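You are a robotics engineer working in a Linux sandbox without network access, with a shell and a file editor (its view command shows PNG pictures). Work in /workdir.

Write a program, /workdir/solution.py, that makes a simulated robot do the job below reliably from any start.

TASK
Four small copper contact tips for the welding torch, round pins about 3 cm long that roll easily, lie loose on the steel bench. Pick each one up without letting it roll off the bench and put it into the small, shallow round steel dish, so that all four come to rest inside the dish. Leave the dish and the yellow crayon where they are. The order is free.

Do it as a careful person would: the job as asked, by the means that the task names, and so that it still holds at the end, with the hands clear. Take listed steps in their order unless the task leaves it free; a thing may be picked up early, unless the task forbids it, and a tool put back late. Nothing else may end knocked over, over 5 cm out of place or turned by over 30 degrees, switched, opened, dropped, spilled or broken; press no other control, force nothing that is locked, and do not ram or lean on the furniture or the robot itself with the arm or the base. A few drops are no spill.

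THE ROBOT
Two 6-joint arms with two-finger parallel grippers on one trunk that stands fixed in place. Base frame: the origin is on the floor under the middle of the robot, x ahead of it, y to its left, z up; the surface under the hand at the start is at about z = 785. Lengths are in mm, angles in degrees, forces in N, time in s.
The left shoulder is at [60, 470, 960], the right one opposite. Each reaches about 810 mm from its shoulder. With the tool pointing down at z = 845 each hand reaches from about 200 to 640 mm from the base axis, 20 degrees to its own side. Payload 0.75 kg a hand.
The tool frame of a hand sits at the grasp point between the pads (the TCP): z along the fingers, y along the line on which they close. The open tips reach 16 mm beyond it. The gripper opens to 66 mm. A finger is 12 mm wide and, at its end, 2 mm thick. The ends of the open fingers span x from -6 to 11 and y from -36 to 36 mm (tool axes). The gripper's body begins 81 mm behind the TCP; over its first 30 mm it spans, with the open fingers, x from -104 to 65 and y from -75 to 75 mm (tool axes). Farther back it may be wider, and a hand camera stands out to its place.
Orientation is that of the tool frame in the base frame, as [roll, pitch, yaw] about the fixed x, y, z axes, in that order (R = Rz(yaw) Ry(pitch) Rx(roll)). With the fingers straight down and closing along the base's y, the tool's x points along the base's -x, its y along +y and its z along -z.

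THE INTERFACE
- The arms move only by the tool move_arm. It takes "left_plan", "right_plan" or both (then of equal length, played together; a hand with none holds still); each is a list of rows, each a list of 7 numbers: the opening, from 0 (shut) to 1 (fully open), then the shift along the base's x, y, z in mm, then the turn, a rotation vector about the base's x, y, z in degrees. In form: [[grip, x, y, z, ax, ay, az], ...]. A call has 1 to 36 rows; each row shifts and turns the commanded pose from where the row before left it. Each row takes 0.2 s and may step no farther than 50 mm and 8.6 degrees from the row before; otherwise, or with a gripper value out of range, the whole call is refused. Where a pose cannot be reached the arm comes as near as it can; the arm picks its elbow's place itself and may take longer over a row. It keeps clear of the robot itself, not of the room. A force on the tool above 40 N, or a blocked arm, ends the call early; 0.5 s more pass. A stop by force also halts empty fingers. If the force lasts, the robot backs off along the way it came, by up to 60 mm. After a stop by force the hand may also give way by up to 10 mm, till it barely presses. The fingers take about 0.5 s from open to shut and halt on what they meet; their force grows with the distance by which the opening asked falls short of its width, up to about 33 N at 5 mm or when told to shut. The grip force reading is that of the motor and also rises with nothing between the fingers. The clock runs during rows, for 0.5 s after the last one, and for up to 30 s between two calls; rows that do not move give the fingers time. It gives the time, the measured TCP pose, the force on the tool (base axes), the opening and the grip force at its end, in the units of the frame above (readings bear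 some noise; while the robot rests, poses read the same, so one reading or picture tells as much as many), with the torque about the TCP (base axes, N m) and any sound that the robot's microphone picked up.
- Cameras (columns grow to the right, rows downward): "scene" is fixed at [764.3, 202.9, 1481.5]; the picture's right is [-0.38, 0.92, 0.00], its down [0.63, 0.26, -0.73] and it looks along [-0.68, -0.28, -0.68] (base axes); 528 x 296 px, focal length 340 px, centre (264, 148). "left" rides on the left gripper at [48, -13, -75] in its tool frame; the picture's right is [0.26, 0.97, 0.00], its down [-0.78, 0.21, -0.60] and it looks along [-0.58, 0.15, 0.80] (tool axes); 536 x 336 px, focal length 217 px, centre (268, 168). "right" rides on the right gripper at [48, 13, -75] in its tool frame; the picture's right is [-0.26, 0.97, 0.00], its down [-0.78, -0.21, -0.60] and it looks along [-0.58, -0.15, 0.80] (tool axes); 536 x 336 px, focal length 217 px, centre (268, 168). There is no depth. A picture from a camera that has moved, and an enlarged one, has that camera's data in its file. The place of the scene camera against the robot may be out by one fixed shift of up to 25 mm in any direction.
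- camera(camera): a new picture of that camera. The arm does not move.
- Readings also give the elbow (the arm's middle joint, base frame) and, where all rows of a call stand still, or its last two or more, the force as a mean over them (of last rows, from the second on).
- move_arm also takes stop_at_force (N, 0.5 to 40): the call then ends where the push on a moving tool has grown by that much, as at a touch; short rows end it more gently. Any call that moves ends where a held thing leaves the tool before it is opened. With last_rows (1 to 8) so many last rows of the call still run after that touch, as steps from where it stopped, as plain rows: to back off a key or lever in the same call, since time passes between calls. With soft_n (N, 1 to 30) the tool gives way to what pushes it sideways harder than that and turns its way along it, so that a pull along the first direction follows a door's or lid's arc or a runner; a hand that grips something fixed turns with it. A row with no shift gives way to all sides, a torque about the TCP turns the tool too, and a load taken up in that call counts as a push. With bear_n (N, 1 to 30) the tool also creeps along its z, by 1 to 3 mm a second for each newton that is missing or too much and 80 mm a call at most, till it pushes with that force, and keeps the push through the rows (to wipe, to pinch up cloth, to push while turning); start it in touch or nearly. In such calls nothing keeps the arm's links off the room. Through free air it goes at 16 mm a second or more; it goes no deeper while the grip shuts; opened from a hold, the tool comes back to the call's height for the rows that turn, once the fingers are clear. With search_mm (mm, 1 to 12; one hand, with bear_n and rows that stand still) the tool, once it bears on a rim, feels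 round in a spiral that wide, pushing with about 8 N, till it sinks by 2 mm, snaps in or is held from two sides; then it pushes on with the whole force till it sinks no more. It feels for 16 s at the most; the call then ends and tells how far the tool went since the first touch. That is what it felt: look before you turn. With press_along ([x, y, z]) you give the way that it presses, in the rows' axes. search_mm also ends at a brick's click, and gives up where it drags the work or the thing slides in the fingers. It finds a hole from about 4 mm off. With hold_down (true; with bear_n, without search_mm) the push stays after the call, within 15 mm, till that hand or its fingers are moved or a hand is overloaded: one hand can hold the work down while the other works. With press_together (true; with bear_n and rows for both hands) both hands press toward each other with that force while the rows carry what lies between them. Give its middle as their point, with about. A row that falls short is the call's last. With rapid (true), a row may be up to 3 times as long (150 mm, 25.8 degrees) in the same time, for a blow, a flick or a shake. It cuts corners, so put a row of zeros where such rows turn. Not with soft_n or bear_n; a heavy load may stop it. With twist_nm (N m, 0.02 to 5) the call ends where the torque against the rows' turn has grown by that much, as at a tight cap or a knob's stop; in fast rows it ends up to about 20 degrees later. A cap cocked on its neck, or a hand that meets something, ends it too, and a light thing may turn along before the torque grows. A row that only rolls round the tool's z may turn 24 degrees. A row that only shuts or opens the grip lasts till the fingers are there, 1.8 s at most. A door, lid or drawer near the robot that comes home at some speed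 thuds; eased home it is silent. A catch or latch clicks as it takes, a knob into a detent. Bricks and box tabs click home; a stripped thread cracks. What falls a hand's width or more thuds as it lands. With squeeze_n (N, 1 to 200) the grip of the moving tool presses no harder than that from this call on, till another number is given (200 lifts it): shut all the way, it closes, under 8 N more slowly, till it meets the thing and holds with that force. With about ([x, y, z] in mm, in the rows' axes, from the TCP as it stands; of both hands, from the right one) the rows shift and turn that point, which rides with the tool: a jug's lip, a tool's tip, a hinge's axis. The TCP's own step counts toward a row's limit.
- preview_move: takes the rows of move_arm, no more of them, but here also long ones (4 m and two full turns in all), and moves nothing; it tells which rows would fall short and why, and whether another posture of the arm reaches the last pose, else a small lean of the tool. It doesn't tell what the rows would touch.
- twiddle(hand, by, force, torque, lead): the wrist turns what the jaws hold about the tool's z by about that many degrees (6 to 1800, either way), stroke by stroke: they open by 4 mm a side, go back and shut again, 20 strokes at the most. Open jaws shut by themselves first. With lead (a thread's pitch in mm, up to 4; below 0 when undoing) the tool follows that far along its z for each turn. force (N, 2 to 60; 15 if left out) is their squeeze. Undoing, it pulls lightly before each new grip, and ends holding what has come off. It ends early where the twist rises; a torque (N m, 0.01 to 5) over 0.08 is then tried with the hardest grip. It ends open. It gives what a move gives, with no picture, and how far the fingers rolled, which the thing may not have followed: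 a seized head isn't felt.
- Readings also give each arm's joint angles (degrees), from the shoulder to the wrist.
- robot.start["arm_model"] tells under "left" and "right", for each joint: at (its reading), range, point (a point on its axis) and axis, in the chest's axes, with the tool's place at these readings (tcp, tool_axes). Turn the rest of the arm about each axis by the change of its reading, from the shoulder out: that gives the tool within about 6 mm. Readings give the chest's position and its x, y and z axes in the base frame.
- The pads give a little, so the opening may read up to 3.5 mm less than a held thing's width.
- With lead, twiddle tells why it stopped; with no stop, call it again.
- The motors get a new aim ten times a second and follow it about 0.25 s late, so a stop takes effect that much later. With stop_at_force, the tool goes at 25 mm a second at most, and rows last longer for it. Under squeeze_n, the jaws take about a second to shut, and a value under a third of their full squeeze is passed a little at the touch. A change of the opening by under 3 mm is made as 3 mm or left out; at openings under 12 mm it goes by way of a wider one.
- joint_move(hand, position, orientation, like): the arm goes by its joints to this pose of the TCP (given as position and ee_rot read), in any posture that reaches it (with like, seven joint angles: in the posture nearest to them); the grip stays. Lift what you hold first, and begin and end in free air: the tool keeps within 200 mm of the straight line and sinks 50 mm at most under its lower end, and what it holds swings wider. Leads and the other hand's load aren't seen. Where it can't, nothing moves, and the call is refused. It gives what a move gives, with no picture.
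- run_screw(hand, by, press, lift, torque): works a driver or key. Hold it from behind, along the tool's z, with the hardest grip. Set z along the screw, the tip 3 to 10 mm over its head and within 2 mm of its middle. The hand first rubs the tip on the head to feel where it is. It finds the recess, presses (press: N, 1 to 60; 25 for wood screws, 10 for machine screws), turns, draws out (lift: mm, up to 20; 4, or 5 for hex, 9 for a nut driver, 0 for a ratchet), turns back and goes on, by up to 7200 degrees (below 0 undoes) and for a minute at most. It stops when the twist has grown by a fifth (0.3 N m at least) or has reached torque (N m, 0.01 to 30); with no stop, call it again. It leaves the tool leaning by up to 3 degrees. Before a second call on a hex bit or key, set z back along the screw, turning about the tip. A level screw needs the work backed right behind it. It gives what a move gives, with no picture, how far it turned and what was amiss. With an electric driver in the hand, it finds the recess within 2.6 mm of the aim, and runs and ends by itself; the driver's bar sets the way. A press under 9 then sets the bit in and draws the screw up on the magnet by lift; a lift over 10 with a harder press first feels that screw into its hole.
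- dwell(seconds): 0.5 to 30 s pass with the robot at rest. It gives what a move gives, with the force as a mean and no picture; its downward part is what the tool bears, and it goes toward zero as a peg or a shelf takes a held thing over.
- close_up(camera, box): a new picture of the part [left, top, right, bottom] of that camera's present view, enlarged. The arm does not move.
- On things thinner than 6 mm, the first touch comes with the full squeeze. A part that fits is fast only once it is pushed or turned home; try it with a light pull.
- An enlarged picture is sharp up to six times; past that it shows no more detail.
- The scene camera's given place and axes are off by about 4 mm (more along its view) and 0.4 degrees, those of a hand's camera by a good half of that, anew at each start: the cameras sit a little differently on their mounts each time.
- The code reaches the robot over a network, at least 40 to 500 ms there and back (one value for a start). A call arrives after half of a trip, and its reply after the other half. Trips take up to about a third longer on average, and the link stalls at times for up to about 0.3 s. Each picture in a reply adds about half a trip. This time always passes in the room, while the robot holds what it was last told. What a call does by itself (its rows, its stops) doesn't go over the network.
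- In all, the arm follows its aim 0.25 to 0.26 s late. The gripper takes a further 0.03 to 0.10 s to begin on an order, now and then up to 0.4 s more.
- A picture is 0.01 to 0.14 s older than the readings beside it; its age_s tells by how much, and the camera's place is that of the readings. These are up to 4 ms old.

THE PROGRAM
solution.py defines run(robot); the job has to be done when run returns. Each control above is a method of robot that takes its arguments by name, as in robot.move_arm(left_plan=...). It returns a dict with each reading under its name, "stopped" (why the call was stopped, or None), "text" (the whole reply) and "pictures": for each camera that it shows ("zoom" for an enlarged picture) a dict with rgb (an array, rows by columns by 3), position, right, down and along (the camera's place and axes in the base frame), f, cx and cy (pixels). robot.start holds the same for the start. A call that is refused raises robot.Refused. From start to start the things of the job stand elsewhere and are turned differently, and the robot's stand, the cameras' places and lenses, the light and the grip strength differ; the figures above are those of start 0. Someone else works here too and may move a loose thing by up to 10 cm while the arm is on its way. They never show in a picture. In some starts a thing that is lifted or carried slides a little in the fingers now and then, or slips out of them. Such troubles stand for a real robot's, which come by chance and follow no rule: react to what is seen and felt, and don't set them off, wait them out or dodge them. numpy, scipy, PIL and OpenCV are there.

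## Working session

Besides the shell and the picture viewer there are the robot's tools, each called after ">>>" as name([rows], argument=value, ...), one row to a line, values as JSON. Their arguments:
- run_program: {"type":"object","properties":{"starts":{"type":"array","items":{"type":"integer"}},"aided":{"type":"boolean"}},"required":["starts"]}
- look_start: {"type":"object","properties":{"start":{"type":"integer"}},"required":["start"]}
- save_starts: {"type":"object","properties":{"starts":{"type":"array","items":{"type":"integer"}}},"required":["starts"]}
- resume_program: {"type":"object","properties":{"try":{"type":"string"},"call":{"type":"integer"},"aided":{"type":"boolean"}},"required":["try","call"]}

Start 0 reads:
time_s: 0.0
left_position: [339.1, 104.0, 1041.9]
left_ee_rot: [179.3, -0.4, -180.0]
left_contact_force: [-0.4, 0.5, 0.0]
left_torque: [-0.02, -0.05, -0.01]
left_finger_gap: 65.9
left_grasp_force: 0.1
left_joint angles: [52.7, 21.2, 0.0, 64.3, 0.0, 95.3, 52.7]
left_elbow: [158.9, 340.0, 1217.9]
right_position: [350.6, -228.5, 1076.0]
right_ee_rot: [-179.5, -0.5, -179.9]
right_contact_force: [-0.4, -1.1, -1.0]
right_torque: [0.05, -0.05, 0.01]
right_finger_gap: 65.9
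right_grasp_force: 0.1
right_joint angles: [39.8, 4.1, 0.0, 81.9, 0.0, 94.7, 39.6]
right_elbow: [121.9, -418.0, 1255.0]
chest position: [0.1, 0.0, 959.9]
chest axes: [[1.0, 0.0, 0.0], [0.0, 1.0, 0.0], [0.0, 0.0, 1.0]]
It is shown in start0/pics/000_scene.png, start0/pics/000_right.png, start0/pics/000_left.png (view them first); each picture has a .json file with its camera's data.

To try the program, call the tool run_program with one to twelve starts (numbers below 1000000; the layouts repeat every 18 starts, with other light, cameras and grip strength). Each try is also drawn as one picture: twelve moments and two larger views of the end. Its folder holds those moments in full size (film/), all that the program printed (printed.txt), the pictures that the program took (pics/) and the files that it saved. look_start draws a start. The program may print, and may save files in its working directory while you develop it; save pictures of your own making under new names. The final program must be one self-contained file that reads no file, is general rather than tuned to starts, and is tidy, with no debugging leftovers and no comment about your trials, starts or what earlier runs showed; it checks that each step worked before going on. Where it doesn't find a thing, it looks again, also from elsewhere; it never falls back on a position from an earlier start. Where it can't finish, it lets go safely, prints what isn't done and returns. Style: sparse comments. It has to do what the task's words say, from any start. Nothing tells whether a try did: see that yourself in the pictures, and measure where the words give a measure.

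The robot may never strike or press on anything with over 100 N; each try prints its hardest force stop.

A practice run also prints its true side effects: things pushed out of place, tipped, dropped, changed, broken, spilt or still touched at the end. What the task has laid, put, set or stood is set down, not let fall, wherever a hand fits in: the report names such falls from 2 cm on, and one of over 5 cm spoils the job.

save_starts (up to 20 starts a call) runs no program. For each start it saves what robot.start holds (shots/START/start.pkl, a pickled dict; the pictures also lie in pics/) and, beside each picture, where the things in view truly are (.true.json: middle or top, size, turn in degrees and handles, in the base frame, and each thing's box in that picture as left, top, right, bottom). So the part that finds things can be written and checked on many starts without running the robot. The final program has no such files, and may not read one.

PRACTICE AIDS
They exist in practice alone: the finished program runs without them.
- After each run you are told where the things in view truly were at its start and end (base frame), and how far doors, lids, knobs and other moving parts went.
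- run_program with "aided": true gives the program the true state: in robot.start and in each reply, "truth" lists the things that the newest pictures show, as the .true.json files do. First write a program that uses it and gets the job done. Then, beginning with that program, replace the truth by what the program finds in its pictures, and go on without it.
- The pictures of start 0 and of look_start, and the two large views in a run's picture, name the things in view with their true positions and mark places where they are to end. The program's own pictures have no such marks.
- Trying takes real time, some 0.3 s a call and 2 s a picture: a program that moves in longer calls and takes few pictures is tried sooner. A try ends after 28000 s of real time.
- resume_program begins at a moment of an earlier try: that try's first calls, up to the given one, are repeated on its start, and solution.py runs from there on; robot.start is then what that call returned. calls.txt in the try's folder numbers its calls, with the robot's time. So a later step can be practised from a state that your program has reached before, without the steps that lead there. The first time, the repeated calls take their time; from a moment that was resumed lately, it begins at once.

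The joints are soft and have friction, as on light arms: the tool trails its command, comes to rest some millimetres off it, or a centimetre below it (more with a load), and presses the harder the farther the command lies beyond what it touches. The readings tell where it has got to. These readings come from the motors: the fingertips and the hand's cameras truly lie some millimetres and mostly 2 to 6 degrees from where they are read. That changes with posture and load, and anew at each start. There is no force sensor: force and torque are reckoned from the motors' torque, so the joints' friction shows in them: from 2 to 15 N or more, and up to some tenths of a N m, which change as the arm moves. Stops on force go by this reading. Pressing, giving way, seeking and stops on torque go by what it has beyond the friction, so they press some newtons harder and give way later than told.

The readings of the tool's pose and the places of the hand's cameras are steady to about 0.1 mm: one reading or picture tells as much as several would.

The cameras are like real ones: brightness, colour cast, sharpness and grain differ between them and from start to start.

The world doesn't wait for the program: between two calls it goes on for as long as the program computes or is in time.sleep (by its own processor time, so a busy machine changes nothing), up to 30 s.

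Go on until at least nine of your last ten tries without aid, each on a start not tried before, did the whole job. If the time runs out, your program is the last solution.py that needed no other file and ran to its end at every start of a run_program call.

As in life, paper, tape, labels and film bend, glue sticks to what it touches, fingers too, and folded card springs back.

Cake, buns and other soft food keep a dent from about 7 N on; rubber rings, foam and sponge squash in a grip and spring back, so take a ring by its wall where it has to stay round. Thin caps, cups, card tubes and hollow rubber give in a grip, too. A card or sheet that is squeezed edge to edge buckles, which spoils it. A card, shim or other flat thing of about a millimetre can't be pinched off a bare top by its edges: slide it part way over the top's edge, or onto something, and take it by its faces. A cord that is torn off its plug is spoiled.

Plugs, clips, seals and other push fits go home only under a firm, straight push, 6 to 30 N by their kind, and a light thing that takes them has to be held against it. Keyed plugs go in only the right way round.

```bash
cd /workdir; ls -laR . | head -50; cat start0/pics/*.json; nproc; python3 -c "import cv2, scipy, numpy; print(cv2.__version__, scipy.__version__, numpy.__version__)"
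```

```text
.:
total 16
drwxr-xr-x  4 agent agent 4096 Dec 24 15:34 .
drwxr-xr-x 22 root  root  4096 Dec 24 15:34 ..
drwxr-xr-x  2 agent agent 4096 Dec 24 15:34 pics
drwxr-xr-x  3 agent agent 4096 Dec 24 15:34 start0

./pics:
total 8
drwxr-xr-x 2 agent agent 4096 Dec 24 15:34 .
drwxr-xr-x 4 agent agent 4096 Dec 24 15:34 ..

./start0:
total 12
drwxr-xr-x 3 agent agent 4096 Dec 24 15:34 .
drwxr-xr-x 4 agent agent 4096 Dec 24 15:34 ..
drwxr-xr-x 2 agent agent 4096 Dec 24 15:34 pics

./start0/pics:
total 804
drwxr-xr-x 2 agent agent   4096 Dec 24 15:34 .
drwxr-xr-x 3 agent agent   4096 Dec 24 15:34 ..
-rw-r--r-- 1 agent agent    195 Jan  1  1970 000_left.json
-rw-r--r-- 1 agent agent 261731 Jan  1  1970 000_left.png
-rw-r--r-- 1 agent agent    199 Jan  1  1970 000_right.json
-rw-r--r-- 1 agent agent 281316 Jan  1  1970 000_right.png
-rw-r--r-- 1 agent agent    195 Jan  1  1970 000_scene.json
-rw-r--r-- 1 agent agent 254382 Jan  1  1970 000_scene.png
{"position": [292.3, 90.4, 1116.8], "right": [-0.2551, 0.9668, 0.0126], "down": [0.7808, 0.1983, 0.5926], "along": [0.5704, 0.1609, -0.8054], "f": 217.1, "cx": 268.0, "cy": 168.0, "age_s": 0.112}{"position": [303.6, -216.4, 1149.7], "right": [0.2554, 0.9667, -0.0112], "down": [0.7813, -0.1995, 0.5914], "along": [0.5696, -0.1598, -0.8063], "f": 217.1, "cx": 268.0, "cy": 168.0, "age_s": 0.108}{"position": [764.3, 202.9, 1481.5], "right": [-0.3847, 0.9231, 0.0], "down": [0.6278, 0.2616, -0.7331], "along": [-0.6767, -0.282, -0.6801], "f": 340.1, "cx": 264.0, "cy": 148.0, "age_s": 0.092}2
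4.12.0 1.16.1 2.3.5
```

View /workdir/start0/pics/000_scene.png

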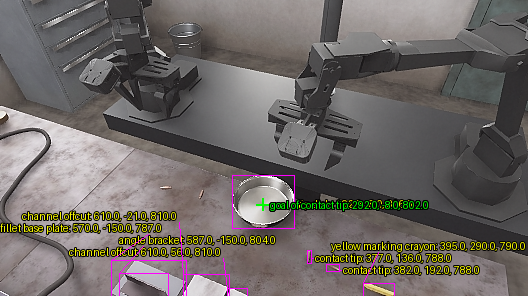

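View /workdir/start0/pics/000_right.png

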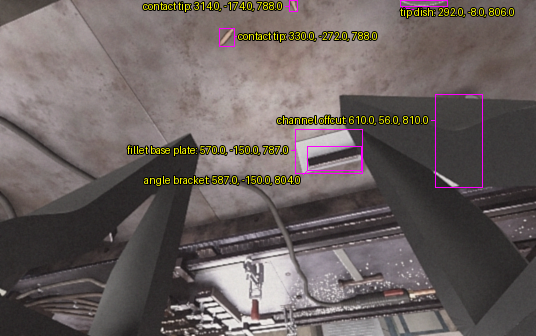

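View /workdir/start0/pics/000_left.png

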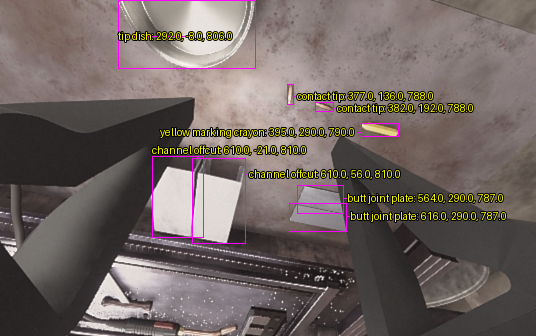

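>>> save_starts(starts=[0,1,2,3,4,5,6,7,8,9,10,11,12,13,14,15,16,17])

```text
shots/0: start.pkl, pics/000_scene.true.json, pics/000_right.true.json, pics/000_left.true.json
shots/1: start.pkl, pics/000_scene.true.json, pics/000_right.true.json, pics/000_left.true.json
shots/2: start.pkl, pics/000_scene.true.json, pics/000_right.true.json, pics/000_left.true.json
shots/3: start.pkl, pics/000_scene.true.json, pics/000_right.true.json, pics/000_left.true.json
shots/4: start.pkl, pics/000_scene.true.json, pics/000_right.true.json, pics/000_left.true.json
shots/5: start.pkl, pics/000_scene.true.json, pics/000_right.true.json, pics/000_left.true.json
shots/6: start.pkl, pics/000_scene.true.json, pics/000_right.true.json, pics/000_left.true.json
shots/7: start.pkl, pics/000_scene.true.json, pics/000_right.true.json, pics/000_left.true.json
shots/8: start.pkl, pics/000_scene.true.json, pics/000_right.true.json, pics/000_left.true.json
shots/9: start.pkl, pics/000_scene.true.json, pics/000_right.true.json, pics/000_left.true.json
shots/10: start.pkl, pics/000_scene.true.json, pics/000_right.true.json, pics/000_left.true.json
shots/11: start.pkl, pics/000_scene.true.json, pics/000_right.true.json, pics/000_left.true.json
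shots/12: start.pkl, pics/000_scene.true.json, pics/000_right.true.json, pics/000_left.true.json
shots/13: start.pkl, pics/000_scene.true.json, pics/000_right.true.json, pics/000_left.true.json
shots/14: start.pkl, pics/000_scene.true.json, pics/000_right.true.json, pics/000_left.true.json
shots/15: start.pkl, pics/000_scene.true.json, pics/000_right.true.json, pics/000_left.true.json
shots/16: start.pkl, pics/000_scene.true.json, pics/000_right.true.json, pics/000_left.true.json
shots/17: start.pkl, pics/000_scene.true.json, pics/000_right.true.json, pics/000_left.true.json
```

```bash
cd /workdir; ls shots/0 shots/0/pics; cat shots/0/pics/000_scene.true.json; echo; python3 -c "
import pickle
s=pickle.load(open('shots/0/start.pkl','rb'))
for k,v in s.items():
    if k=='pictures':
        for c,p in v.items(): print(c,{a:(b if a!='rgb' else b.shape) for a,b in p.items()})
    else: print(k,repr(v))
"
```

```text
shots/0:
pics
start.pkl

shots/0/pics:
000_left.json
000_left.png
000_left.true.json
000_right.json
000_right.png
000_right.true.json
000_scene.json
000_scene.png
000_scene.true.json
{"time_s": 0.0, "things": [{"name": "contact tip", "centre": [382.0, 192.0, 788.0], "size": [28.0, 8.0, 7.0], "yaw": 84.0, "tilt": 0, "foot_top_z": [785.0, 792.0], "box": [326, 264, 339, 271]}, {"name": "tip dish", "centre": [292.0, -8.0, 806.0], "size": [150.0, 146.0, 42.0], "yaw": -3.0, "tilt": 0, "foot_top_z": [785.0, 827.0], "box": [232, 175, 294, 228]}, {"name": "contact tip", "centre": [377.0, 136.0, 788.0], "size": [28.0, 8.0, 7.0], "yaw": -167.0, "tilt": 0, "foot_top_z": [785.0, 792.0], "box": [307, 250, 311, 263]}, {"name": "contact tip", "centre": [314.0, -174.0, 788.0], "size": [28.0, 8.0, 7.0], "yaw": -167.0, "tilt": 0, "foot_top_z": [785.0, 792.0]}, {"name": "contact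 tip", "centre": [330.0, -272.0, 788.0], "size": [28.0, 8.0, 7.0], "yaw": -63.0, "tilt": 0, "foot_top_z": [785.0, 792.0]}, {"name": "yellow marking crayon", "centre": [395.0, 290.0, 790.0], "size": [60.0, 12.0, 10.0], "yaw": -90.0, "tilt": 0, "foot_top_z": [785.0, 795.0], "box": [363, 283, 394, 296]}, {"name": "channel offcut", "centre": [610.0, 56.0, 810.0], "size": [74.0, 170.0, 50.0], "yaw": -92.0, "tilt": 0, "foot_top_z": [785.0, 835.0], "box": [227, 288, 247, 296]}, {"name": "angle bracket", "centre": [587.0, -150.0, 804.0], "size": [100.0, 30.0, 30.0], "yaw": -90.0, "tilt": 0, "foot_top_z": [789.0, 819.0], "box": [119, 273, 168, 296]}, {"name": "fillet base plate", "centre": [570.0, -150.0, 787.0], "size": [130.0, 80.0, 4.0], "yaw": -90.0, "tilt": 0, "foot_top_z": [785.0, 789.0], "box": [111, 260, 186, 296]}, {"name": "channel offcut", "centre": [610.0, -21.0, 810.0], "size": [74.0, 170.0, 50.0], "yaw": -90.0, "tilt": 0, "foot_top_z": [785.0, 835.0], "box": [183, 274, 229, 296]}, {"name": "butt joint plate", "centre": [564.0, 290.0, 787.0], "size": [150.0, 50.0, 4.0], "yaw": -90.0, "tilt": 0, "foot_top_z": [785.0, 789.0]}, {"name": "butt joint plate", "centre": [616.0, 290.0, 787.0], "size": [150.0, 50.0, 4.0], "yaw": -90.0, "tilt": 0, "foot_top_z": [785.0, 789.0]}]}
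stopped None
text 'time_s: 0.0\nleft_position: [339.1, 104.0, 1041.9]\nleft_ee_rot: [179.3, -0.4, -180.0]\nleft_contact_force: [-0.4, 0.5, 0.0]\nleft_torque: [-0.02, -0.05, -0.01]\nleft_finger_gap: 65.9\nleft_grasp_force: 0.1\nleft_joint angles: [52.7, 21.2, 0.0, 64.3, 0.0, 95.3, 52.7]\nleft_elbow: [158.9, 340.0, 1217.9]\nright_position: [350.6, -228.5, 1076.0]\nright_ee_rot: [-179.5, -0.5, -179.9]\nright_contact_force: [-0.4, -1.1, -1.0]\nright_torque: [0.05, -0.05, 0.01]\nright_finger_gap: 65.9\nright_grasp_force: 0.1\nright_joint angles: [39.8, 4.1, 0.0, 81.9, 0.0, 94.7, 39.6]\nright_elbow: [121.9, -418.0, 1255.0]\nchest position: [0.1, 0.0, 959.9]\nchest axes: [[1.0, 0.0, 0.0], [0.0, 1.0, 0.0], [0.0, 0.0, 1.0]]'
time_s 0.0
left_position [339.1, 104.0, 1041.9]
left_ee_rot [179.3, -0.4, -180.0]
left_contact_force [-0.4, 0.5, 0.0]
left_torque [-0.02, -0.05, -0.01]
left_finger_gap 65.9
left_grasp_force 0.1
left_joint angles [52.7, 21.2, 0.0, 64.3, 0.0, 95.3, 52.7]
left_elbow [158.9, 340.0, 1217.9]
right_position [350.6, -228.5, 1076.0]
right_ee_rot [-179.5, -0.5, -179.9]
right_contact_force [-0.4, -1.1, -1.0]
right_torque [0.05, -0.05, 0.01]
right_finger_gap 65.9
right_grasp_force 0.1
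right_joint angles [39.8, 4.1, 0.0, 81.9, 0.0, 94.7, 39.6]
right_elbow [121.9, -418.0, 1255.0]
chest position [0.1, 0.0, 959.9]
chest axes [[1.0, 0.0, 0.0], [0.0, 1.0, 0.0], [0.0, 0.0, 1.0]]
scene {'position': array([ 764.3,  202.9, 1481.5]), 'right': array([-0.3847,  0.9231,  0.    ]), 'down': array([ 0.6278,  0.2616, -0.7331]), 'along': array([-0.6767, -0.282 , -0.6801]), 'f': 340.1, 'cx': 264.0, 'cy': 148.0, 'age_s': 0.092, 'rgb': (296, 528, 3)}
right {'position': array([ 303.6, -216.4, 1149.7]), 'right': array([ 0.2554,  0.9667, -0.0112]), 'down': array([ 0.7813, -0.1995,  0.5914]), 'along': array([ 0.5696, -0.1598, -0.8063]), 'f': 217.1, 'cx': 268.0, 'cy': 168.0, 'age_s': 0.108, 'rgb': (336, 536, 3)}
left {'position': array([ 292.3,   90.4, 1116.8]), 'right': array([-0.2551,  0.9668,  0.0126]), 'down': array([0.7808, 0.1983, 0.5926]), 'along': array([ 0.5704,  0.1609, -0.8054]), 'f': 217.1, 'cx': 268.0, 'cy': 168.0, 'age_s': 0.112, 'rgb': (336, 536, 3)}
arm_model {'left': {'at': [52.7, 21.19, 0.0, 64.34, -0.02, 95.29, 52.67], 'range': [[-175.0, 175.0], [-104.0, 70.0], [0.0, 0.0], [2.0, 178.0], [-175.0, 175.0], [-105.0, 126.0], [-175.0, 175.0]], 'point': [[60.0, 470.0, -48.0], [60.0, 470.0, 0.0], [60.0, 470.0, 0.0], [159.4, 339.5, 258.2], [280.2, 180.9, 273.7], [340.6, 101.6, 281.5], [339.7, 102.8, 176.8]], 'axis': [[0.0, 0.0, -1.0], [0.7955, 0.6059, 0.0], [0.0, 0.0, 0.0], [0.7955, 0.6059, 0.0], [-0.6041, 0.7931, -0.0779], [0.7955, 0.606, 0.0003], [0.0085, -0.0116, 0.9999]], 'slides': [False, False, False, False, False, False, False], 'tcp': [339.0, 103.9, 81.8], 'tool_axes': [[-1.0, -0.0003, 0.0077], [-0.0002, 0.9999, 0.0116], [-0.0077, 0.0116, -0.9999]]}, 'right': {'at': [39.76, 4.14, 0.0, 81.9, -0.03, 94.68, 39.62], 'range': [[-175.0, 175.0], [-104.0, 70.0], [0.0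, 0.0], [2.0, 178.0], [-175.0, 175.0], [-105.0, 126.0], [-175.0, 175.0]], 'point': [[60.0, -470.0, -48.1], [60.0, -470.0, 0.0], [60.0, -470.0, 0.0], [122.3, -418.2, 294.9], [275.7, -290.6, 308.7], [352.4, -226.8, 315.6], [351.4, -227.6, 210.9]], 'axis': [[0.0, 0.0, 1.0], [-0.6395, 0.7688, 0.0], [0.0, 0.0, 0.0], [-0.6395, 0.7688, 0.0], [0.7669, 0.638, 0.0689], [-0.6395, 0.7688, -0.0005], [-0.0094, -0.0085, -0.9999]], 'slides': [False, False, False, False, False, False, False], 'tcp': [350.6, -228.5, 115.9], 'tool_axes': [[-1.0, -0.0015, 0.0086], [-0.0016, 1.0, -0.0085], [-0.0086, -0.0085, -0.9999]]}}
```

```bash
cd /workdir; python3 -c "
import pickle,json,numpy as np,cv2
ims=[]
for i in range(18):
    s=pickle.load(open(f'shots/{i}/start.pkl','rb'))
    T={}
    for c in ['scene','left','right']:
        for t in json.load(open(f'shots/{i}/pics/000_{c}.true.json'))['things']:
            T[(t['name'],tuple(t['centre']))]=t
    print('---',i,s['left_position'],s['right_position'],s['chest position'],s['pictures']['scene']['position'],s['pictures']['scene']['f'],s['pictures']['left']['f'], s['arm_model']['left']['point'][1])
    for k,t in sorted(T.items()):
        if 'tip' in k[0] or 'cray' in k[0] : print('   ',t['name'],t['centre'],t['size'],t['yaw'],t['foot_top_z'])
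    print('   others',[(k[0],k[1]) for k in T if not('tip' in k[0] or 'cray' in k[0])])
    ims.append(s['pictures']['scene']['rgb'])
    print(s['pictures']['scene']['rgb'].shape,s['pictures']['left']['rgb'].shape)
for j in range(2):
    m=np.vstack([np.hstack([cv2.resize(x,(528,296)) for x in ims[j*9+r*3:j*9+r*3+3]]) for r in range(3)])
    cv2.imwrite(f'pics/m{j}.png',m[:,:,::-1])
"
```

```text
--- 0 [339.1, 104.0, 1041.9] [350.6, -228.5, 1076.0] [0.1, 0.0, 959.9] [ 764.3  202.9 1481.5] 340.1 217.1 [60.0, 470.0, 0.0]
    contact tip [314.0, -174.0, 788.0] [28.0, 8.0, 7.0] -167.0 [785.0, 792.0]
    contact tip [330.0, -272.0, 788.0] [28.0, 8.0, 7.0] -63.0 [785.0, 792.0]
    contact tip [377.0, 136.0, 788.0] [28.0, 8.0, 7.0] -167.0 [785.0, 792.0]
    contact tip [382.0, 192.0, 788.0] [28.0, 8.0, 7.0] 84.0 [785.0, 792.0]
    tip dish [292.0, -8.0, 806.0] [150.0, 146.0, 42.0] -3.0 [785.0, 827.0]
    yellow marking crayon [395.0, 290.0, 790.0] [60.0, 12.0, 10.0] -90.0 [785.0, 795.0]
   others [('channel offcut', (610.0, 56.0, 810.0)), ('angle bracket', (587.0, -150.0, 804.0)), ('fillet base plate', (570.0, -150.0, 787.0)), ('channel offcut', (610.0, -21.0, 810.0)), ('butt joint plate', (564.0, 290.0, 787.0)), ('butt joint plate', (616.0, 290.0, 787.0))]
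(296, 528, 3) (336, 536, 3)
--- 1 [333.7, 119.1, 1042.2] [323.7, -144.0, 1043.1] [-0.0, -0.1, 960.0] [ 855.7  338.8 1442.8] 366.9 217.1 [60.0, 470.0, 0.0]
    contact tip [319.0, 283.0, 788.0] [28.0, 8.0, 7.0] -66.0 [785.0, 792.0]
    contact tip [356.0, -131.0, 788.0] [28.0, 8.0, 7.0] 169.0 [785.0, 792.0]
    contact tip [416.0, -302.0, 788.0] [28.0, 8.0, 7.0] -113.0 [785.0, 792.0]
    contact tip [453.0, 168.0, 788.0] [28.0, 8.0, 7.0] 37.0 [785.0, 792.0]
    tip dish [349.0, 35.0, 806.0] [150.0, 146.0, 42.0] 102.0 [785.0, 827.0]
    yellow marking crayon [395.0, 340.0, 790.0] [60.0, 12.0, 10.0] -90.0 [785.0, 795.0]
   others [('channel offcut', (610.0, 106.0, 810.0)), ('fillet base plate', (570.0, -100.0, 787.0)), ('angle bracket', (587.0, -100.0, 804.0)), ('channel offcut', (610.0, 29.0, 810.0)), ('butt joint plate', (564.0, 340.0, 787.0)), ('butt joint plate', (616.0, 340.0, 787.0))]
(296, 528, 3) (336, 536, 3)
--- 2 [330.1, 128.1, 1043.1] [309.8, -171.4, 1100.7] [-0.0, 0.1, 960.1] [ 652.5 -528.7 1549.5] 376.3 217.1 [60.0, 470.0, 0.0]
    contact tip [301.0, -373.0, 788.0] [28.0, 8.0, 7.0] 58.0 [785.0, 792.0]
    contact tip [414.0, 203.0, 788.0] [28.0, 8.0, 7.0] 130.0 [785.0, 792.0]
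    contact tip [458.0, 193.0, 788.0] [28.0, 8.0, 7.0] -58.0 [785.0, 792.0]
    contact tip [494.0, -143.0, 788.0] [28.0, 8.0, 7.0] 153.0 [785.0, 792.0]
    tip dish [349.0, -71.0, 806.0] [150.0, 146.0, 42.0] 133.0 [785.0, 827.0]
    yellow marking crayon [395.0, 290.0, 790.0] [60.0, 12.0, 10.0] -90.0 [785.0, 795.0]
   others [('channel offcut', (610.0, 56.0, 810.0)), ('butt joint plate', (564.0, 290.0, 787.0)), ('channel offcut', (610.0, -21.0, 810.0)), ('angle bracket', (587.0, -150.0, 804.0)), ('fillet base plate', (570.0, -150.0, 787.0)), ('butt joint plate', (616.0, 290.0, 787.0))]
(296, 528, 3) (336, 536, 3)
--- 3 [328.2, 133.9, 1042.7] [264.1, -121.2, 1077.3] [-0.0, -0.1, 960.0] [ 578.2 -314.7 1597.7] 377.7 217.1 [60.0, 470.0, 0.0]
    contact tip [335.0, -234.0, 788.0] [28.0, 8.0, 7.0] 10.0 [785.0, 792.0]
    contact tip [361.0, 175.0, 788.0] [28.0, 8.0, 7.0] -66.0 [785.0, 792.0]
    contact tip [363.0, -90.0, 788.0] [28.0, 8.0, 7.0] -51.0 [785.0, 792.0]
    contact tip [417.0, 168.0, 788.0] [28.0, 8.0, 7.0] 8.0 [785.0, 792.0]
    tip dish [344.0, 47.0, 806.0] [150.0, 146.0, 42.0] -165.0 [785.0, 827.0]
    yellow marking crayon [395.0, 340.0, 790.0] [60.0, 12.0, 10.0] -90.0 [785.0, 795.0]
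   others [('channel offcut', (610.0, 106.0, 810.0)), ('channel offcut', (610.0, 29.0, 810.0)), ('butt joint plate', (564.0, 340.0, 787.0)), ('angle bracket', (587.0, -100.0, 804.0)), ('fillet base plate', (570.0, -100.0, 787.0)), ('butt joint plate', (616.0, 340.0, 787.0))]
(296, 528, 3) (336, 536, 3)
--- 4 [293.4, 198.5, 1114.4] [328.8, -131.8, 1012.7] [0.0, 0.1, 959.9] [ 996.2   71.1 1334. ] 406.6 217.1 [60.0, 470.0, 0.0]
    contact tip [337.0, -133.0, 788.0] [28.0, 8.0, 7.0] -170.0 [785.0, 792.0]
    contact tip [373.0, 163.0, 788.0] [28.0, 8.0, 7.0] -117.0 [785.0, 792.0]
    contact tip [406.0, 312.0, 788.0] [28.0, 8.0, 7.0] 158.0 [785.0, 792.0]
    contact tip [479.0, -111.0, 788.0] [28.0, 8.0, 7.0] -30.0 [785.0, 792.0]
    tip dish [449.0, 24.0, 806.0] [150.0, 146.0, 42.0] 142.0 [785.0, 827.0]
    yellow marking crayon [445.0, 340.0, 790.0] [60.0, 12.0, 10.0] -90.0 [785.0, 795.0]
   others [('fillet base plate', (620.0, -100.0, 787.0)), ('angle bracket', (637.0, -100.0, 804.0)), ('channel offcut', (660.0, 29.0, 810.0))]
(296, 528, 3) (336, 536, 3)
--- 5 [319.4, 154.3, 1065.1] [326.0, -137.7, 1042.1] [0.1, -0.1, 960.1] [ 743.7 -291.1 1456.2] 353.6 217.1 [60.0, 470.0, 0.0]
    contact tip [306.0, -155.0, 788.0] [28.0, 8.0, 7.0] 82.0 [785.0, 792.0]
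    contact tip [391.0, 131.0, 788.0] [28.0, 8.0, 7.0] -3.0 [785.0, 792.0]
    contact tip [447.0, -166.0, 788.0] [28.0, 8.0, 7.0] -4.0 [785.0, 792.0]
    contact tip [448.0, 138.0, 788.0] [28.0, 8.0, 7.0] 81.0 [785.0, 792.0]
    tip dish [382.0, 1.0, 806.0] [150.0, 146.0, 42.0] 87.0 [785.0, 827.0]
    yellow marking crayon [395.0, 290.0, 790.0] [60.0, 12.0, 10.0] -90.0 [785.0, 795.0]
   others [('fillet base plate', (570.0, -150.0, 787.0)), ('angle bracket', (587.0, -150.0, 804.0)), ('channel offcut', (610.0, -21.0, 810.0)), ('channel offcut', (610.0, 56.0, 810.0)), ('butt joint plate', (564.0, 290.0, 787.0)), ('butt joint plate', (616.0, 290.0, 787.0))]
(296, 528, 3) (336, 536, 3)
--- 6 [284.9, 54.8, 1041.7] [284.9, -211.2, 1140.6] [0.0, 0.0, 960.1] [ 547.   320.9 1637.5] 295.0 217.1 [60.0, 470.0, 0.0]
    contact tip [319.0, 96.0, 788.0] [28.0, 8.0, 7.0] -87.0 [785.0, 792.0]
    contact tip [360.0, -380.0, 788.0] [28.0, 8.0, 7.0] 53.0 [785.0, 792.0]
    contact tip [388.0, -173.0, 788.0] [28.0, 8.0, 7.0] -8.0 [785.0, 792.0]
    contact tip [393.0, 201.0, 788.0] [28.0, 8.0, 7.0] 24.0 [785.0, 792.0]
    tip dish [333.0, -40.0, 806.0] [150.0, 146.0, 42.0] -142.0 [785.0, 827.0]
    yellow marking crayon [395.0, 290.0, 790.0] [60.0, 12.0, 10.0] -90.0 [785.0, 795.0]
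   others [('channel offcut', (610.0, 56.0, 810.0)), ('channel offcut', (610.0, -21.0, 810.0)), ('fillet base plate', (570.0, -150.0, 787.0)), ('angle bracket', (587.0, -150.0, 804.0))]
(296, 528, 3) (336, 536, 3)
--- 7 [329.6, 129.7, 1042.6] [319.3, -152.7, 1042.4] [0.1, -0.2, 959.9] [ 647.3 -520.9 1533.4] 322.3 217.1 [60.0, 470.0, 0.0]
    contact tip [354.0, -138.0, 788.0] [28.0, 8.0, 7.0] 65.0 [785.0, 792.0]
    contact tip [354.0, 198.0, 788.0] [28.0, 8.0, 7.0] -72.0 [785.0, 792.0]
    contact tip [399.0, 125.0, 788.0] [28.0, 8.0, 7.0] -5.0 [785.0, 792.0]
    contact tip [428.0, -331.0, 788.0] [28.0, 8.0, 7.0] -114.0 [785.0, 792.0]
    tip dish [339.0, 18.0, 806.0] [150.0, 146.0, 42.0] -180.0 [785.0, 827.0]
    yellow marking crayon [395.0, 240.0, 790.0] [60.0, 12.0, 10.0] -90.0 [785.0, 795.0]
   others [('fillet base plate', (570.0, -200.0, 787.0)), ('angle bracket', (587.0, -200.0, 804.0)), ('butt joint plate', (564.0, 240.0, 787.0)), ('channel offcut', (610.0, -71.0, 810.0)), ('channel offcut', (610.0, 6.0, 810.0)), ('butt joint plate', (616.0, 240.0, 787.0))]
(296, 528, 3) (336, 536, 3)
--- 8 [273.1, 98.6, 1093.4] [324.5, -142.3, 1043.3] [0.0, 0.3, 960.1] [ 869.6 -279.  1383.9] 406.5 217.1 [60.0, 470.0, 0.0]
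    contact tip [330.0, 213.0, 788.0] [28.0, 8.0, 7.0] 13.0 [785.0, 792.0]
    contact tip [348.0, -167.0, 788.0] [28.0, 8.0, 7.0] -48.0 [785.0, 792.0]
    contact tip [365.0, -282.0, 788.0] [28.0, 8.0, 7.0] -100.0 [785.0, 792.0]
    contact tip [369.0, 189.0, 788.0] [28.0, 8.0, 7.0] 103.0 [785.0, 792.0]
    tip dish [354.0, -7.0, 806.0] [150.0, 146.0, 42.0] -4.0 [785.0, 827.0]
    yellow marking crayon [395.0, 290.0, 790.0] [60.0, 12.0, 10.0] -90.0 [785.0, 795.0]
   others [('angle bracket', (587.0, -150.0, 804.0)), ('fillet base plate', (570.0, -150.0, 787.0)), ('channel offcut', (610.0, -21.0, 810.0)), ('channel offcut', (610.0, 56.0, 810.0))]
(296, 528, 3) (336, 536, 3)
--- 9 [332.3, 121.4, 1012.3] [289.2, -203.8, 1140.4] [0.1, -0.1, 960.0] [ 665.4  394.4 1495.4] 406.6 217.1 [60.0, 470.0, 0.0]
    contact tip [262.0, 206.0, 788.0] [28.0, 8.0, 7.0] -171.0 [785.0, 792.0]
    contact tip [366.0, 62.0, 788.0] [28.0, 8.0, 7.0] 121.0 [785.0, 792.0]
    contact tip [378.0, -215.0, 788.0] [28.0, 8.0, 7.0] -84.0 [785.0, 792.0]
    contact tip [439.0, -204.0, 788.0] [28.0, 8.0, 7.0] 23.0 [785.0, 792.0]
    tip dish [318.0, -71.0, 806.0] [150.0, 146.0, 42.0] 68.0 [785.0, 827.0]
    yellow marking crayon [395.0, 240.0, 790.0] [60.0, 12.0, 10.0] -90.0 [785.0, 795.0]
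   others [('butt joint plate', (564.0, 240.0, 787.0)), ('channel offcut', (610.0, 6.0, 810.0)), ('butt joint plate', (616.0, 240.0, 787.0)), ('channel offcut', (610.0, -71.0, 810.0)), ('angle bracket', (587.0, -200.0, 804.0))]
(296, 528, 3) (336, 536, 3)
--- 10 [278.3, 83.0, 1097.6] [314.0, -164.0, 1096.4] [0.1, 0.1, 960.3] [ 879.9 -120.9 1412. ] 404.6 217.1 [60.0, 470.0, 0.0]
    contact tip [333.0, 167.0, 788.0] [28.0, 8.0, 7.0] 166.0 [785.0, 792.0]
    contact tip [334.0, -149.0, 788.0] [28.0, 8.0, 7.0] 110.0 [785.0, 792.0]
    contact tip [406.0, -201.0, 788.0] [28.0, 8.0, 7.0] -13.0 [785.0, 792.0]
    contact tip [457.0, 152.0, 788.0] [28.0, 8.0, 7.0] 10.0 [785.0, 792.0]
    tip dish [356.0, -16.0, 806.0] [150.0, 146.0, 42.0] -162.0 [785.0, 827.0]
    yellow marking crayon [395.0, 290.0, 790.0] [60.0, 12.0, 10.0] -90.0 [785.0, 795.0]
   others [('angle bracket', (587.0, -150.0, 804.0)), ('fillet base plate', (570.0, -150.0, 787.0)), ('channel offcut', (610.0, -21.0, 810.0)), ('channel offcut', (610.0, 56.0, 810.0))]
(296, 528, 3) (336, 536, 3)
--- 11 [333.7, 119.8, 1013.0] [313.9, -164.4, 1044.8] [-0.0, 0.0, 960.1] [ 660.  -310.2 1564.2] 336.2 217.1 [60.0, 470.0, 0.0]
    contact tip [323.0, -214.0, 788.0] [28.0, 8.0, 7.0] 154.0 [785.0, 792.0]
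    contact tip [356.0, 112.0, 788.0] [28.0, 8.0, 7.0] 102.0 [785.0, 792.0]
    contact tip [362.0, 212.0, 788.0] [28.0, 8.0, 7.0] 9.0 [785.0, 792.0]
    contact tip [433.0, -232.0, 788.0] [28.0, 8.0, 7.0] -108.0 [785.0, 792.0]
    tip dish [417.0, -51.0, 806.0] [150.0, 146.0, 42.0] 87.0 [785.0, 827.0]
    yellow marking crayon [395.0, 240.0, 790.0] [60.0, 12.0, 10.0] -90.0 [785.0, 795.0]
   others [('butt joint plate', (564.0, 240.0, 787.0)), ('channel offcut', (610.0, 6.0, 810.0)), ('fillet base plate', (570.0, -200.0, 787.0)), ('angle bracket', (587.0, -200.0, 804.0)), ('channel offcut', (610.0, -71.0, 810.0)), ('butt joint plate', (616.0, 240.0, 787.0))]
(296, 528, 3) (336, 536, 3)
--- 12 [336.0, 112.6, 1042.8] [318.9, -155.2, 1043.1] [0.0, -0.0, 960.1] [ 673.4  336.8 1556. ] 324.8 217.1 [60.0, 470.0, 0.0]
    contact tip [388.0, 97.0, 788.0] [28.0, 8.0, 7.0] -100.0 [785.0, 792.0]
    contact tip [399.0, 227.0, 788.0] [28.0, 8.0, 7.0] 87.0 [785.0, 792.0]
    contact tip [416.0, -234.0, 788.0] [28.0, 8.0, 7.0] 47.0 [785.0, 792.0]
    contact tip [477.0, -99.0, 788.0] [28.0, 8.0, 7.0] 83.0 [785.0, 792.0]
    tip dish [316.0, -59.0, 806.0] [150.0, 146.0, 42.0] -87.0 [785.0, 827.0]
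    yellow marking crayon [395.0, 290.0, 790.0] [60.0, 12.0, 10.0] -90.0 [785.0, 795.0]
   others [('channel offcut', (610.0, 56.0, 810.0)), ('fillet base plate', (570.0, -150.0, 787.0)), ('angle bracket', (587.0, -150.0, 804.0)), ('channel offcut', (610.0, -21.0, 810.0)), ('butt joint plate', (564.0, 290.0, 787.0)), ('butt joint plate', (616.0, 290.0, 787.0))]
(296, 528, 3) (336, 536, 3)
--- 13 [336.0, 112.6, 1042.4] [334.9, -113.8, 1042.1] [-0.1, -0.2, 960.0] [ 864.6  620.3 1688.1] 406.6 217.1 [60.0, 470.0, 0.0]
    contact tip [287.0, 108.0, 788.0] [28.0, 8.0, 7.0] 43.0 [785.0, 792.0]
    contact tip [313.0, -112.0, 788.0] [28.0, 8.0, 7.0] -119.0 [785.0, 792.0]
    contact tip [448.0, -170.0, 788.0] [28.0, 8.0, 7.0] 66.0 [785.0, 792.0]
    contact tip [494.0, 142.0, 788.0] [28.0, 8.0, 7.0] 6.0 [785.0, 792.0]
    tip dish [402.0, 14.0, 806.0] [150.0, 146.0, 42.0] 81.0 [785.0, 827.0]
    yellow marking crayon [395.0, 340.0, 790.0] [60.0, 12.0, 10.0] -90.0 [785.0, 795.0]
   others [('angle bracket', (587.0, -100.0, 804.0)), ('fillet base plate', (570.0, -100.0, 787.0)), ('channel offcut', (610.0, 106.0, 810.0)), ('channel offcut', (610.0, 29.0, 810.0)), ('butt joint plate', (564.0, 340.0, 787.0)), ('butt joint plate', (616.0, 340.0, 787.0)), ('near frame rail', (745.0, -58.0, 869.0))]
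(296, 528, 3) (336, 536, 3)
--- 14 [327.9, 133.7, 1042.4] [328.5, -130.8, 1042.6] [-0.0, 0.1, 960.0] [ 803.6   19.7 1516.3] 386.3 217.1 [60.0, 470.0, 0.0]
    contact tip [263.0, 118.0, 788.0] [28.0, 8.0, 7.0] -109.0 [785.0, 792.0]
    contact tip [407.0, 143.0, 788.0] [28.0, 8.0, 7.0] -135.0 [785.0, 792.0]
    contact tip [458.0, -180.0, 788.0] [28.0, 8.0, 7.0] 169.0 [785.0, 792.0]
    contact tip [471.0, -121.0, 788.0] [28.0, 8.0, 7.0] 99.0 [785.0, 792.0]
    tip dish [330.0, -40.0, 806.0] [150.0, 146.0, 42.0] 163.0 [785.0, 827.0]
    yellow marking crayon [395.0, 340.0, 790.0] [60.0, 12.0, 10.0] -90.0 [785.0, 795.0]
   others [('angle bracket', (587.0, -100.0, 804.0)), ('fillet base plate', (570.0, -100.0, 787.0)), ('channel offcut', (610.0, 106.0, 810.0)), ('channel offcut', (610.0, 29.0, 810.0)), ('butt joint plate', (564.0, 340.0, 787.0)), ('butt joint plate', (616.0, 340.0, 787.0))]
(296, 528, 3) (336, 536, 3)
--- 15 [319.8, 152.4, 1042.5] [266.2, -114.7, 1106.4] [-0.1, -0.1, 959.9] [ 690.4  339.5 1558.5] 377.6 217.1 [60.0, 470.0, 0.0]
    contact tip [322.0, 187.0, 788.0] [28.0, 8.0, 7.0] 145.0 [785.0, 792.0]
    contact tip [368.0, 240.0, 788.0] [28.0, 8.0, 7.0] -175.0 [785.0, 792.0]
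    contact tip [430.0, -250.0, 788.0] [28.0, 8.0, 7.0] 128.0 [785.0, 792.0]
    contact tip [500.0, -160.0, 788.0] [28.0, 8.0, 7.0] 138.0 [785.0, 792.0]
    tip dish [409.0, -38.0, 806.0] [150.0, 146.0, 42.0] -76.0 [785.0, 827.0]
    yellow marking crayon [445.0, 290.0, 790.0] [60.0, 12.0, 10.0] -90.0 [785.0, 795.0]
   others [('butt joint plate', (614.0, 290.0, 787.0)), ('channel offcut', (660.0, 56.0, 810.0)), ('channel offcut', (660.0, -21.0, 810.0))]
(296, 528, 3) (336, 536, 3)
--- 16 [321.4, 148.8, 1042.4] [313.4, -166.5, 1098.2] [-0.0, 0.1, 960.1] [1039.6 -472.7 1678. ] 406.6 217.1 [60.0, 470.0, 0.0]
    contact tip [271.0, 300.0, 788.0] [28.0, 8.0, 7.0] 17.0 [785.0, 792.0]
    contact tip [324.0, -153.0, 788.0] [28.0, 8.0, 7.0] 58.0 [785.0, 792.0]
    contact tip [328.0, -316.0, 788.0] [28.0, 8.0, 7.0] -146.0 [785.0, 792.0]
    contact tip [363.0, 135.0, 788.0] [28.0, 8.0, 7.0] 120.0 [785.0, 792.0]
    tip dish [317.0, -18.0, 806.0] [150.0, 146.0, 42.0] -37.0 [785.0, 827.0]
    yellow marking crayon [395.0, 290.0, 790.0] [60.0, 12.0, 10.0] -90.0 [785.0, 795.0]
   others [('channel offcut', (610.0, 56.0, 810.0)), ('butt joint plate', (564.0, 290.0, 787.0)), ('channel offcut', (610.0, -21.0, 810.0)), ('angle bracket', (587.0, -150.0, 804.0)), ('fillet base plate', (570.0, -150.0, 787.0)), ('butt joint plate', (616.0, 290.0, 787.0))]
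(296, 528, 3) (336, 536, 3)
--- 17 [287.3, 39.7, 1041.2] [343.1, -239.7, 1075.9] [-0.0, 0.1, 960.1] [ 626.9  327.  1563. ] 338.4 217.1 [60.0, 470.0, 0.0]
    contact tip [266.0, 143.0, 788.0] [28.0, 8.0, 7.0] 165.0 [785.0, 792.0]
    contact tip [325.0, -208.0, 788.0] [28.0, 8.0, 7.0] 114.0 [785.0, 792.0]
    contact tip [338.0, -430.0, 788.0] [28.0, 8.0, 7.0] 43.0 [785.0, 792.0]
    contact tip [437.0, 19.0, 788.0] [28.0, 8.0, 7.0] 22.0 [785.0, 792.0]
    tip dish [308.0, -17.0, 806.0] [150.0, 146.0, 42.0] -146.0 [785.0, 827.0]
   others [('angle bracket', (587.0, -200.0, 804.0)), ('fillet base plate', (570.0, -200.0, 787.0)), ('channel offcut', (610.0, 6.0, 810.0)), ('channel offcut', (610.0, -71.0, 810.0)), ('butt joint plate', (564.0, 240.0, 787.0))]
(296, 528, 3) (336, 536, 3)
```

View /workdir/pics/m0.png

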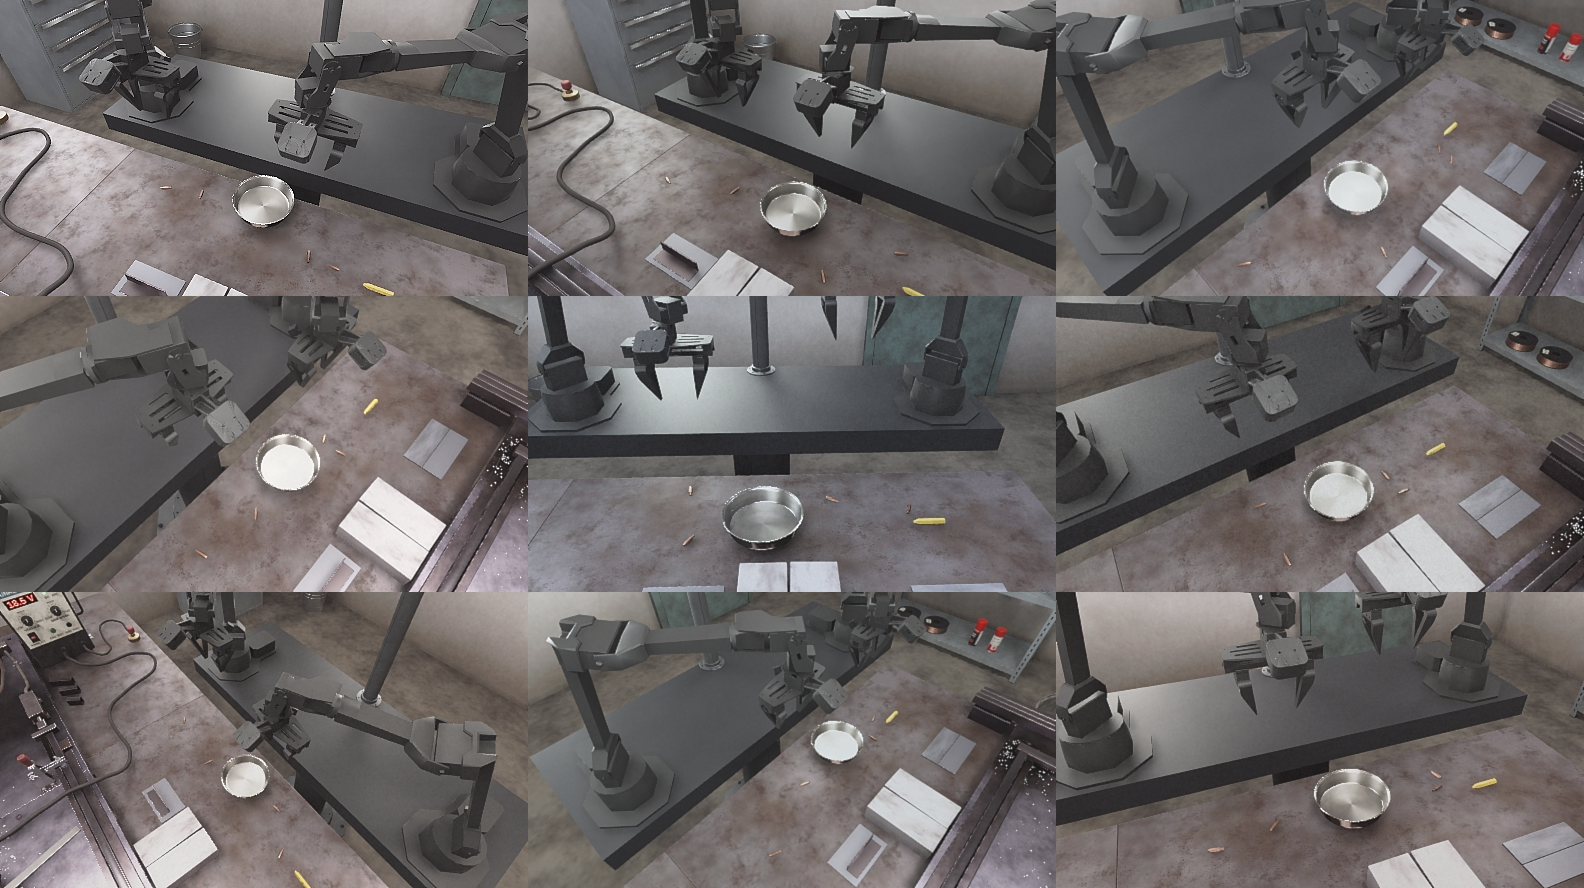

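View /workdir/pics/m1.png

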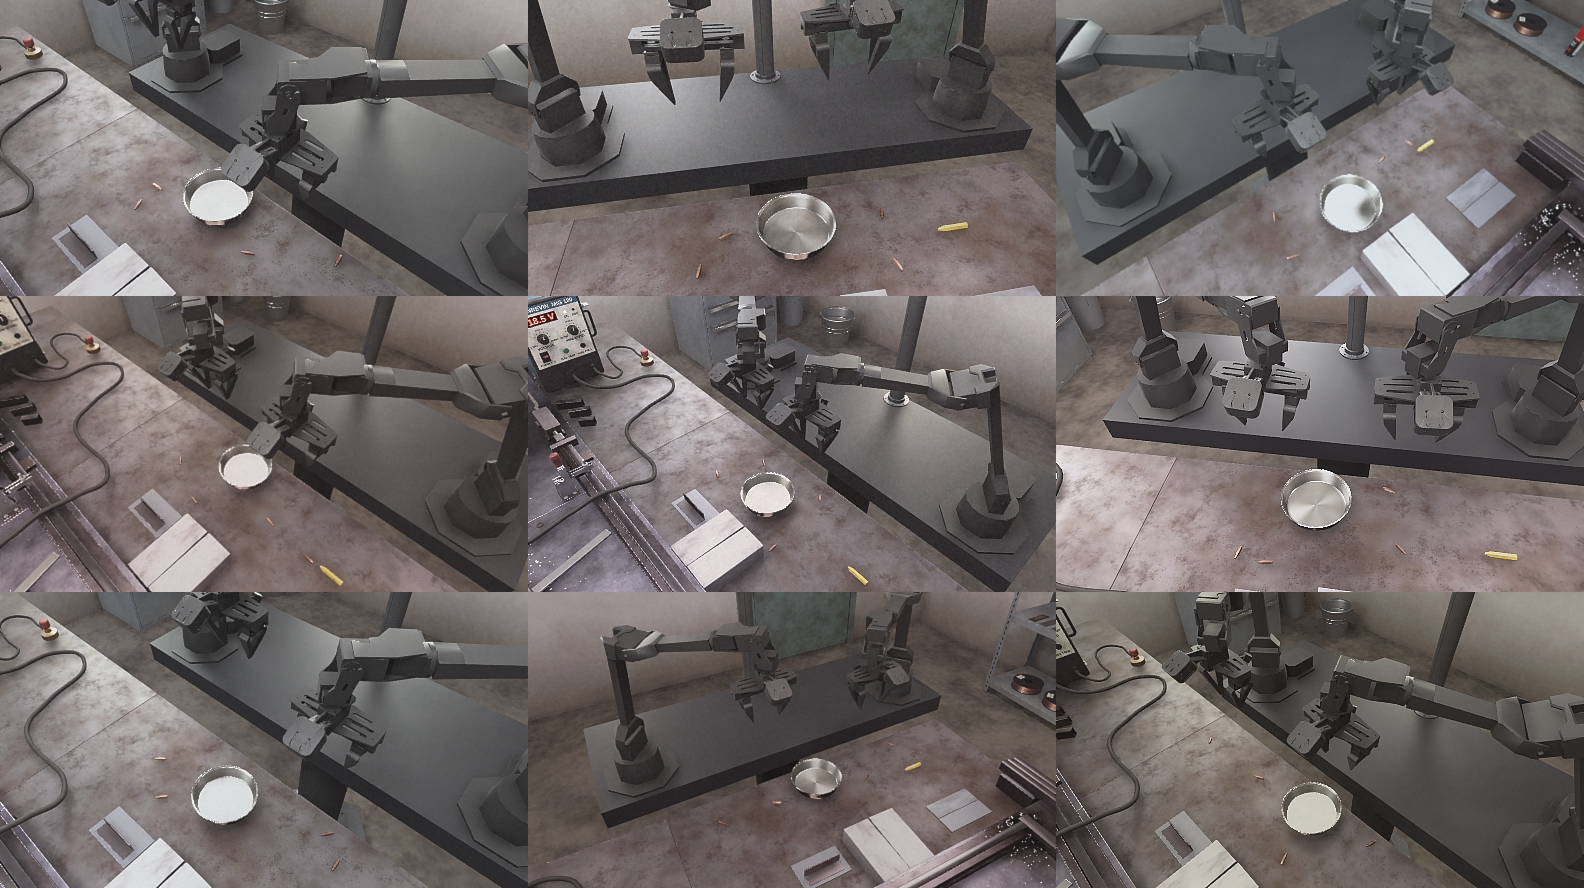

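```bash
cd /workdir; python3 -c "
import pickle,json,numpy as np,cv2
for c in ['left','right']:
    ims=[pickle.load(open(f'shots/{i}/start.pkl','rb'))['pictures'][c]['rgb'] for i in range(18)]
    j=0
    m=np.vstack([np.hstack(ims[j*9+r*3:j*9+r*3+3]) for r in range(3)])
    cv2.imwrite(f'pics/m{c}.png',m[:,:,::-1])
"
```

```text
(no output)
```

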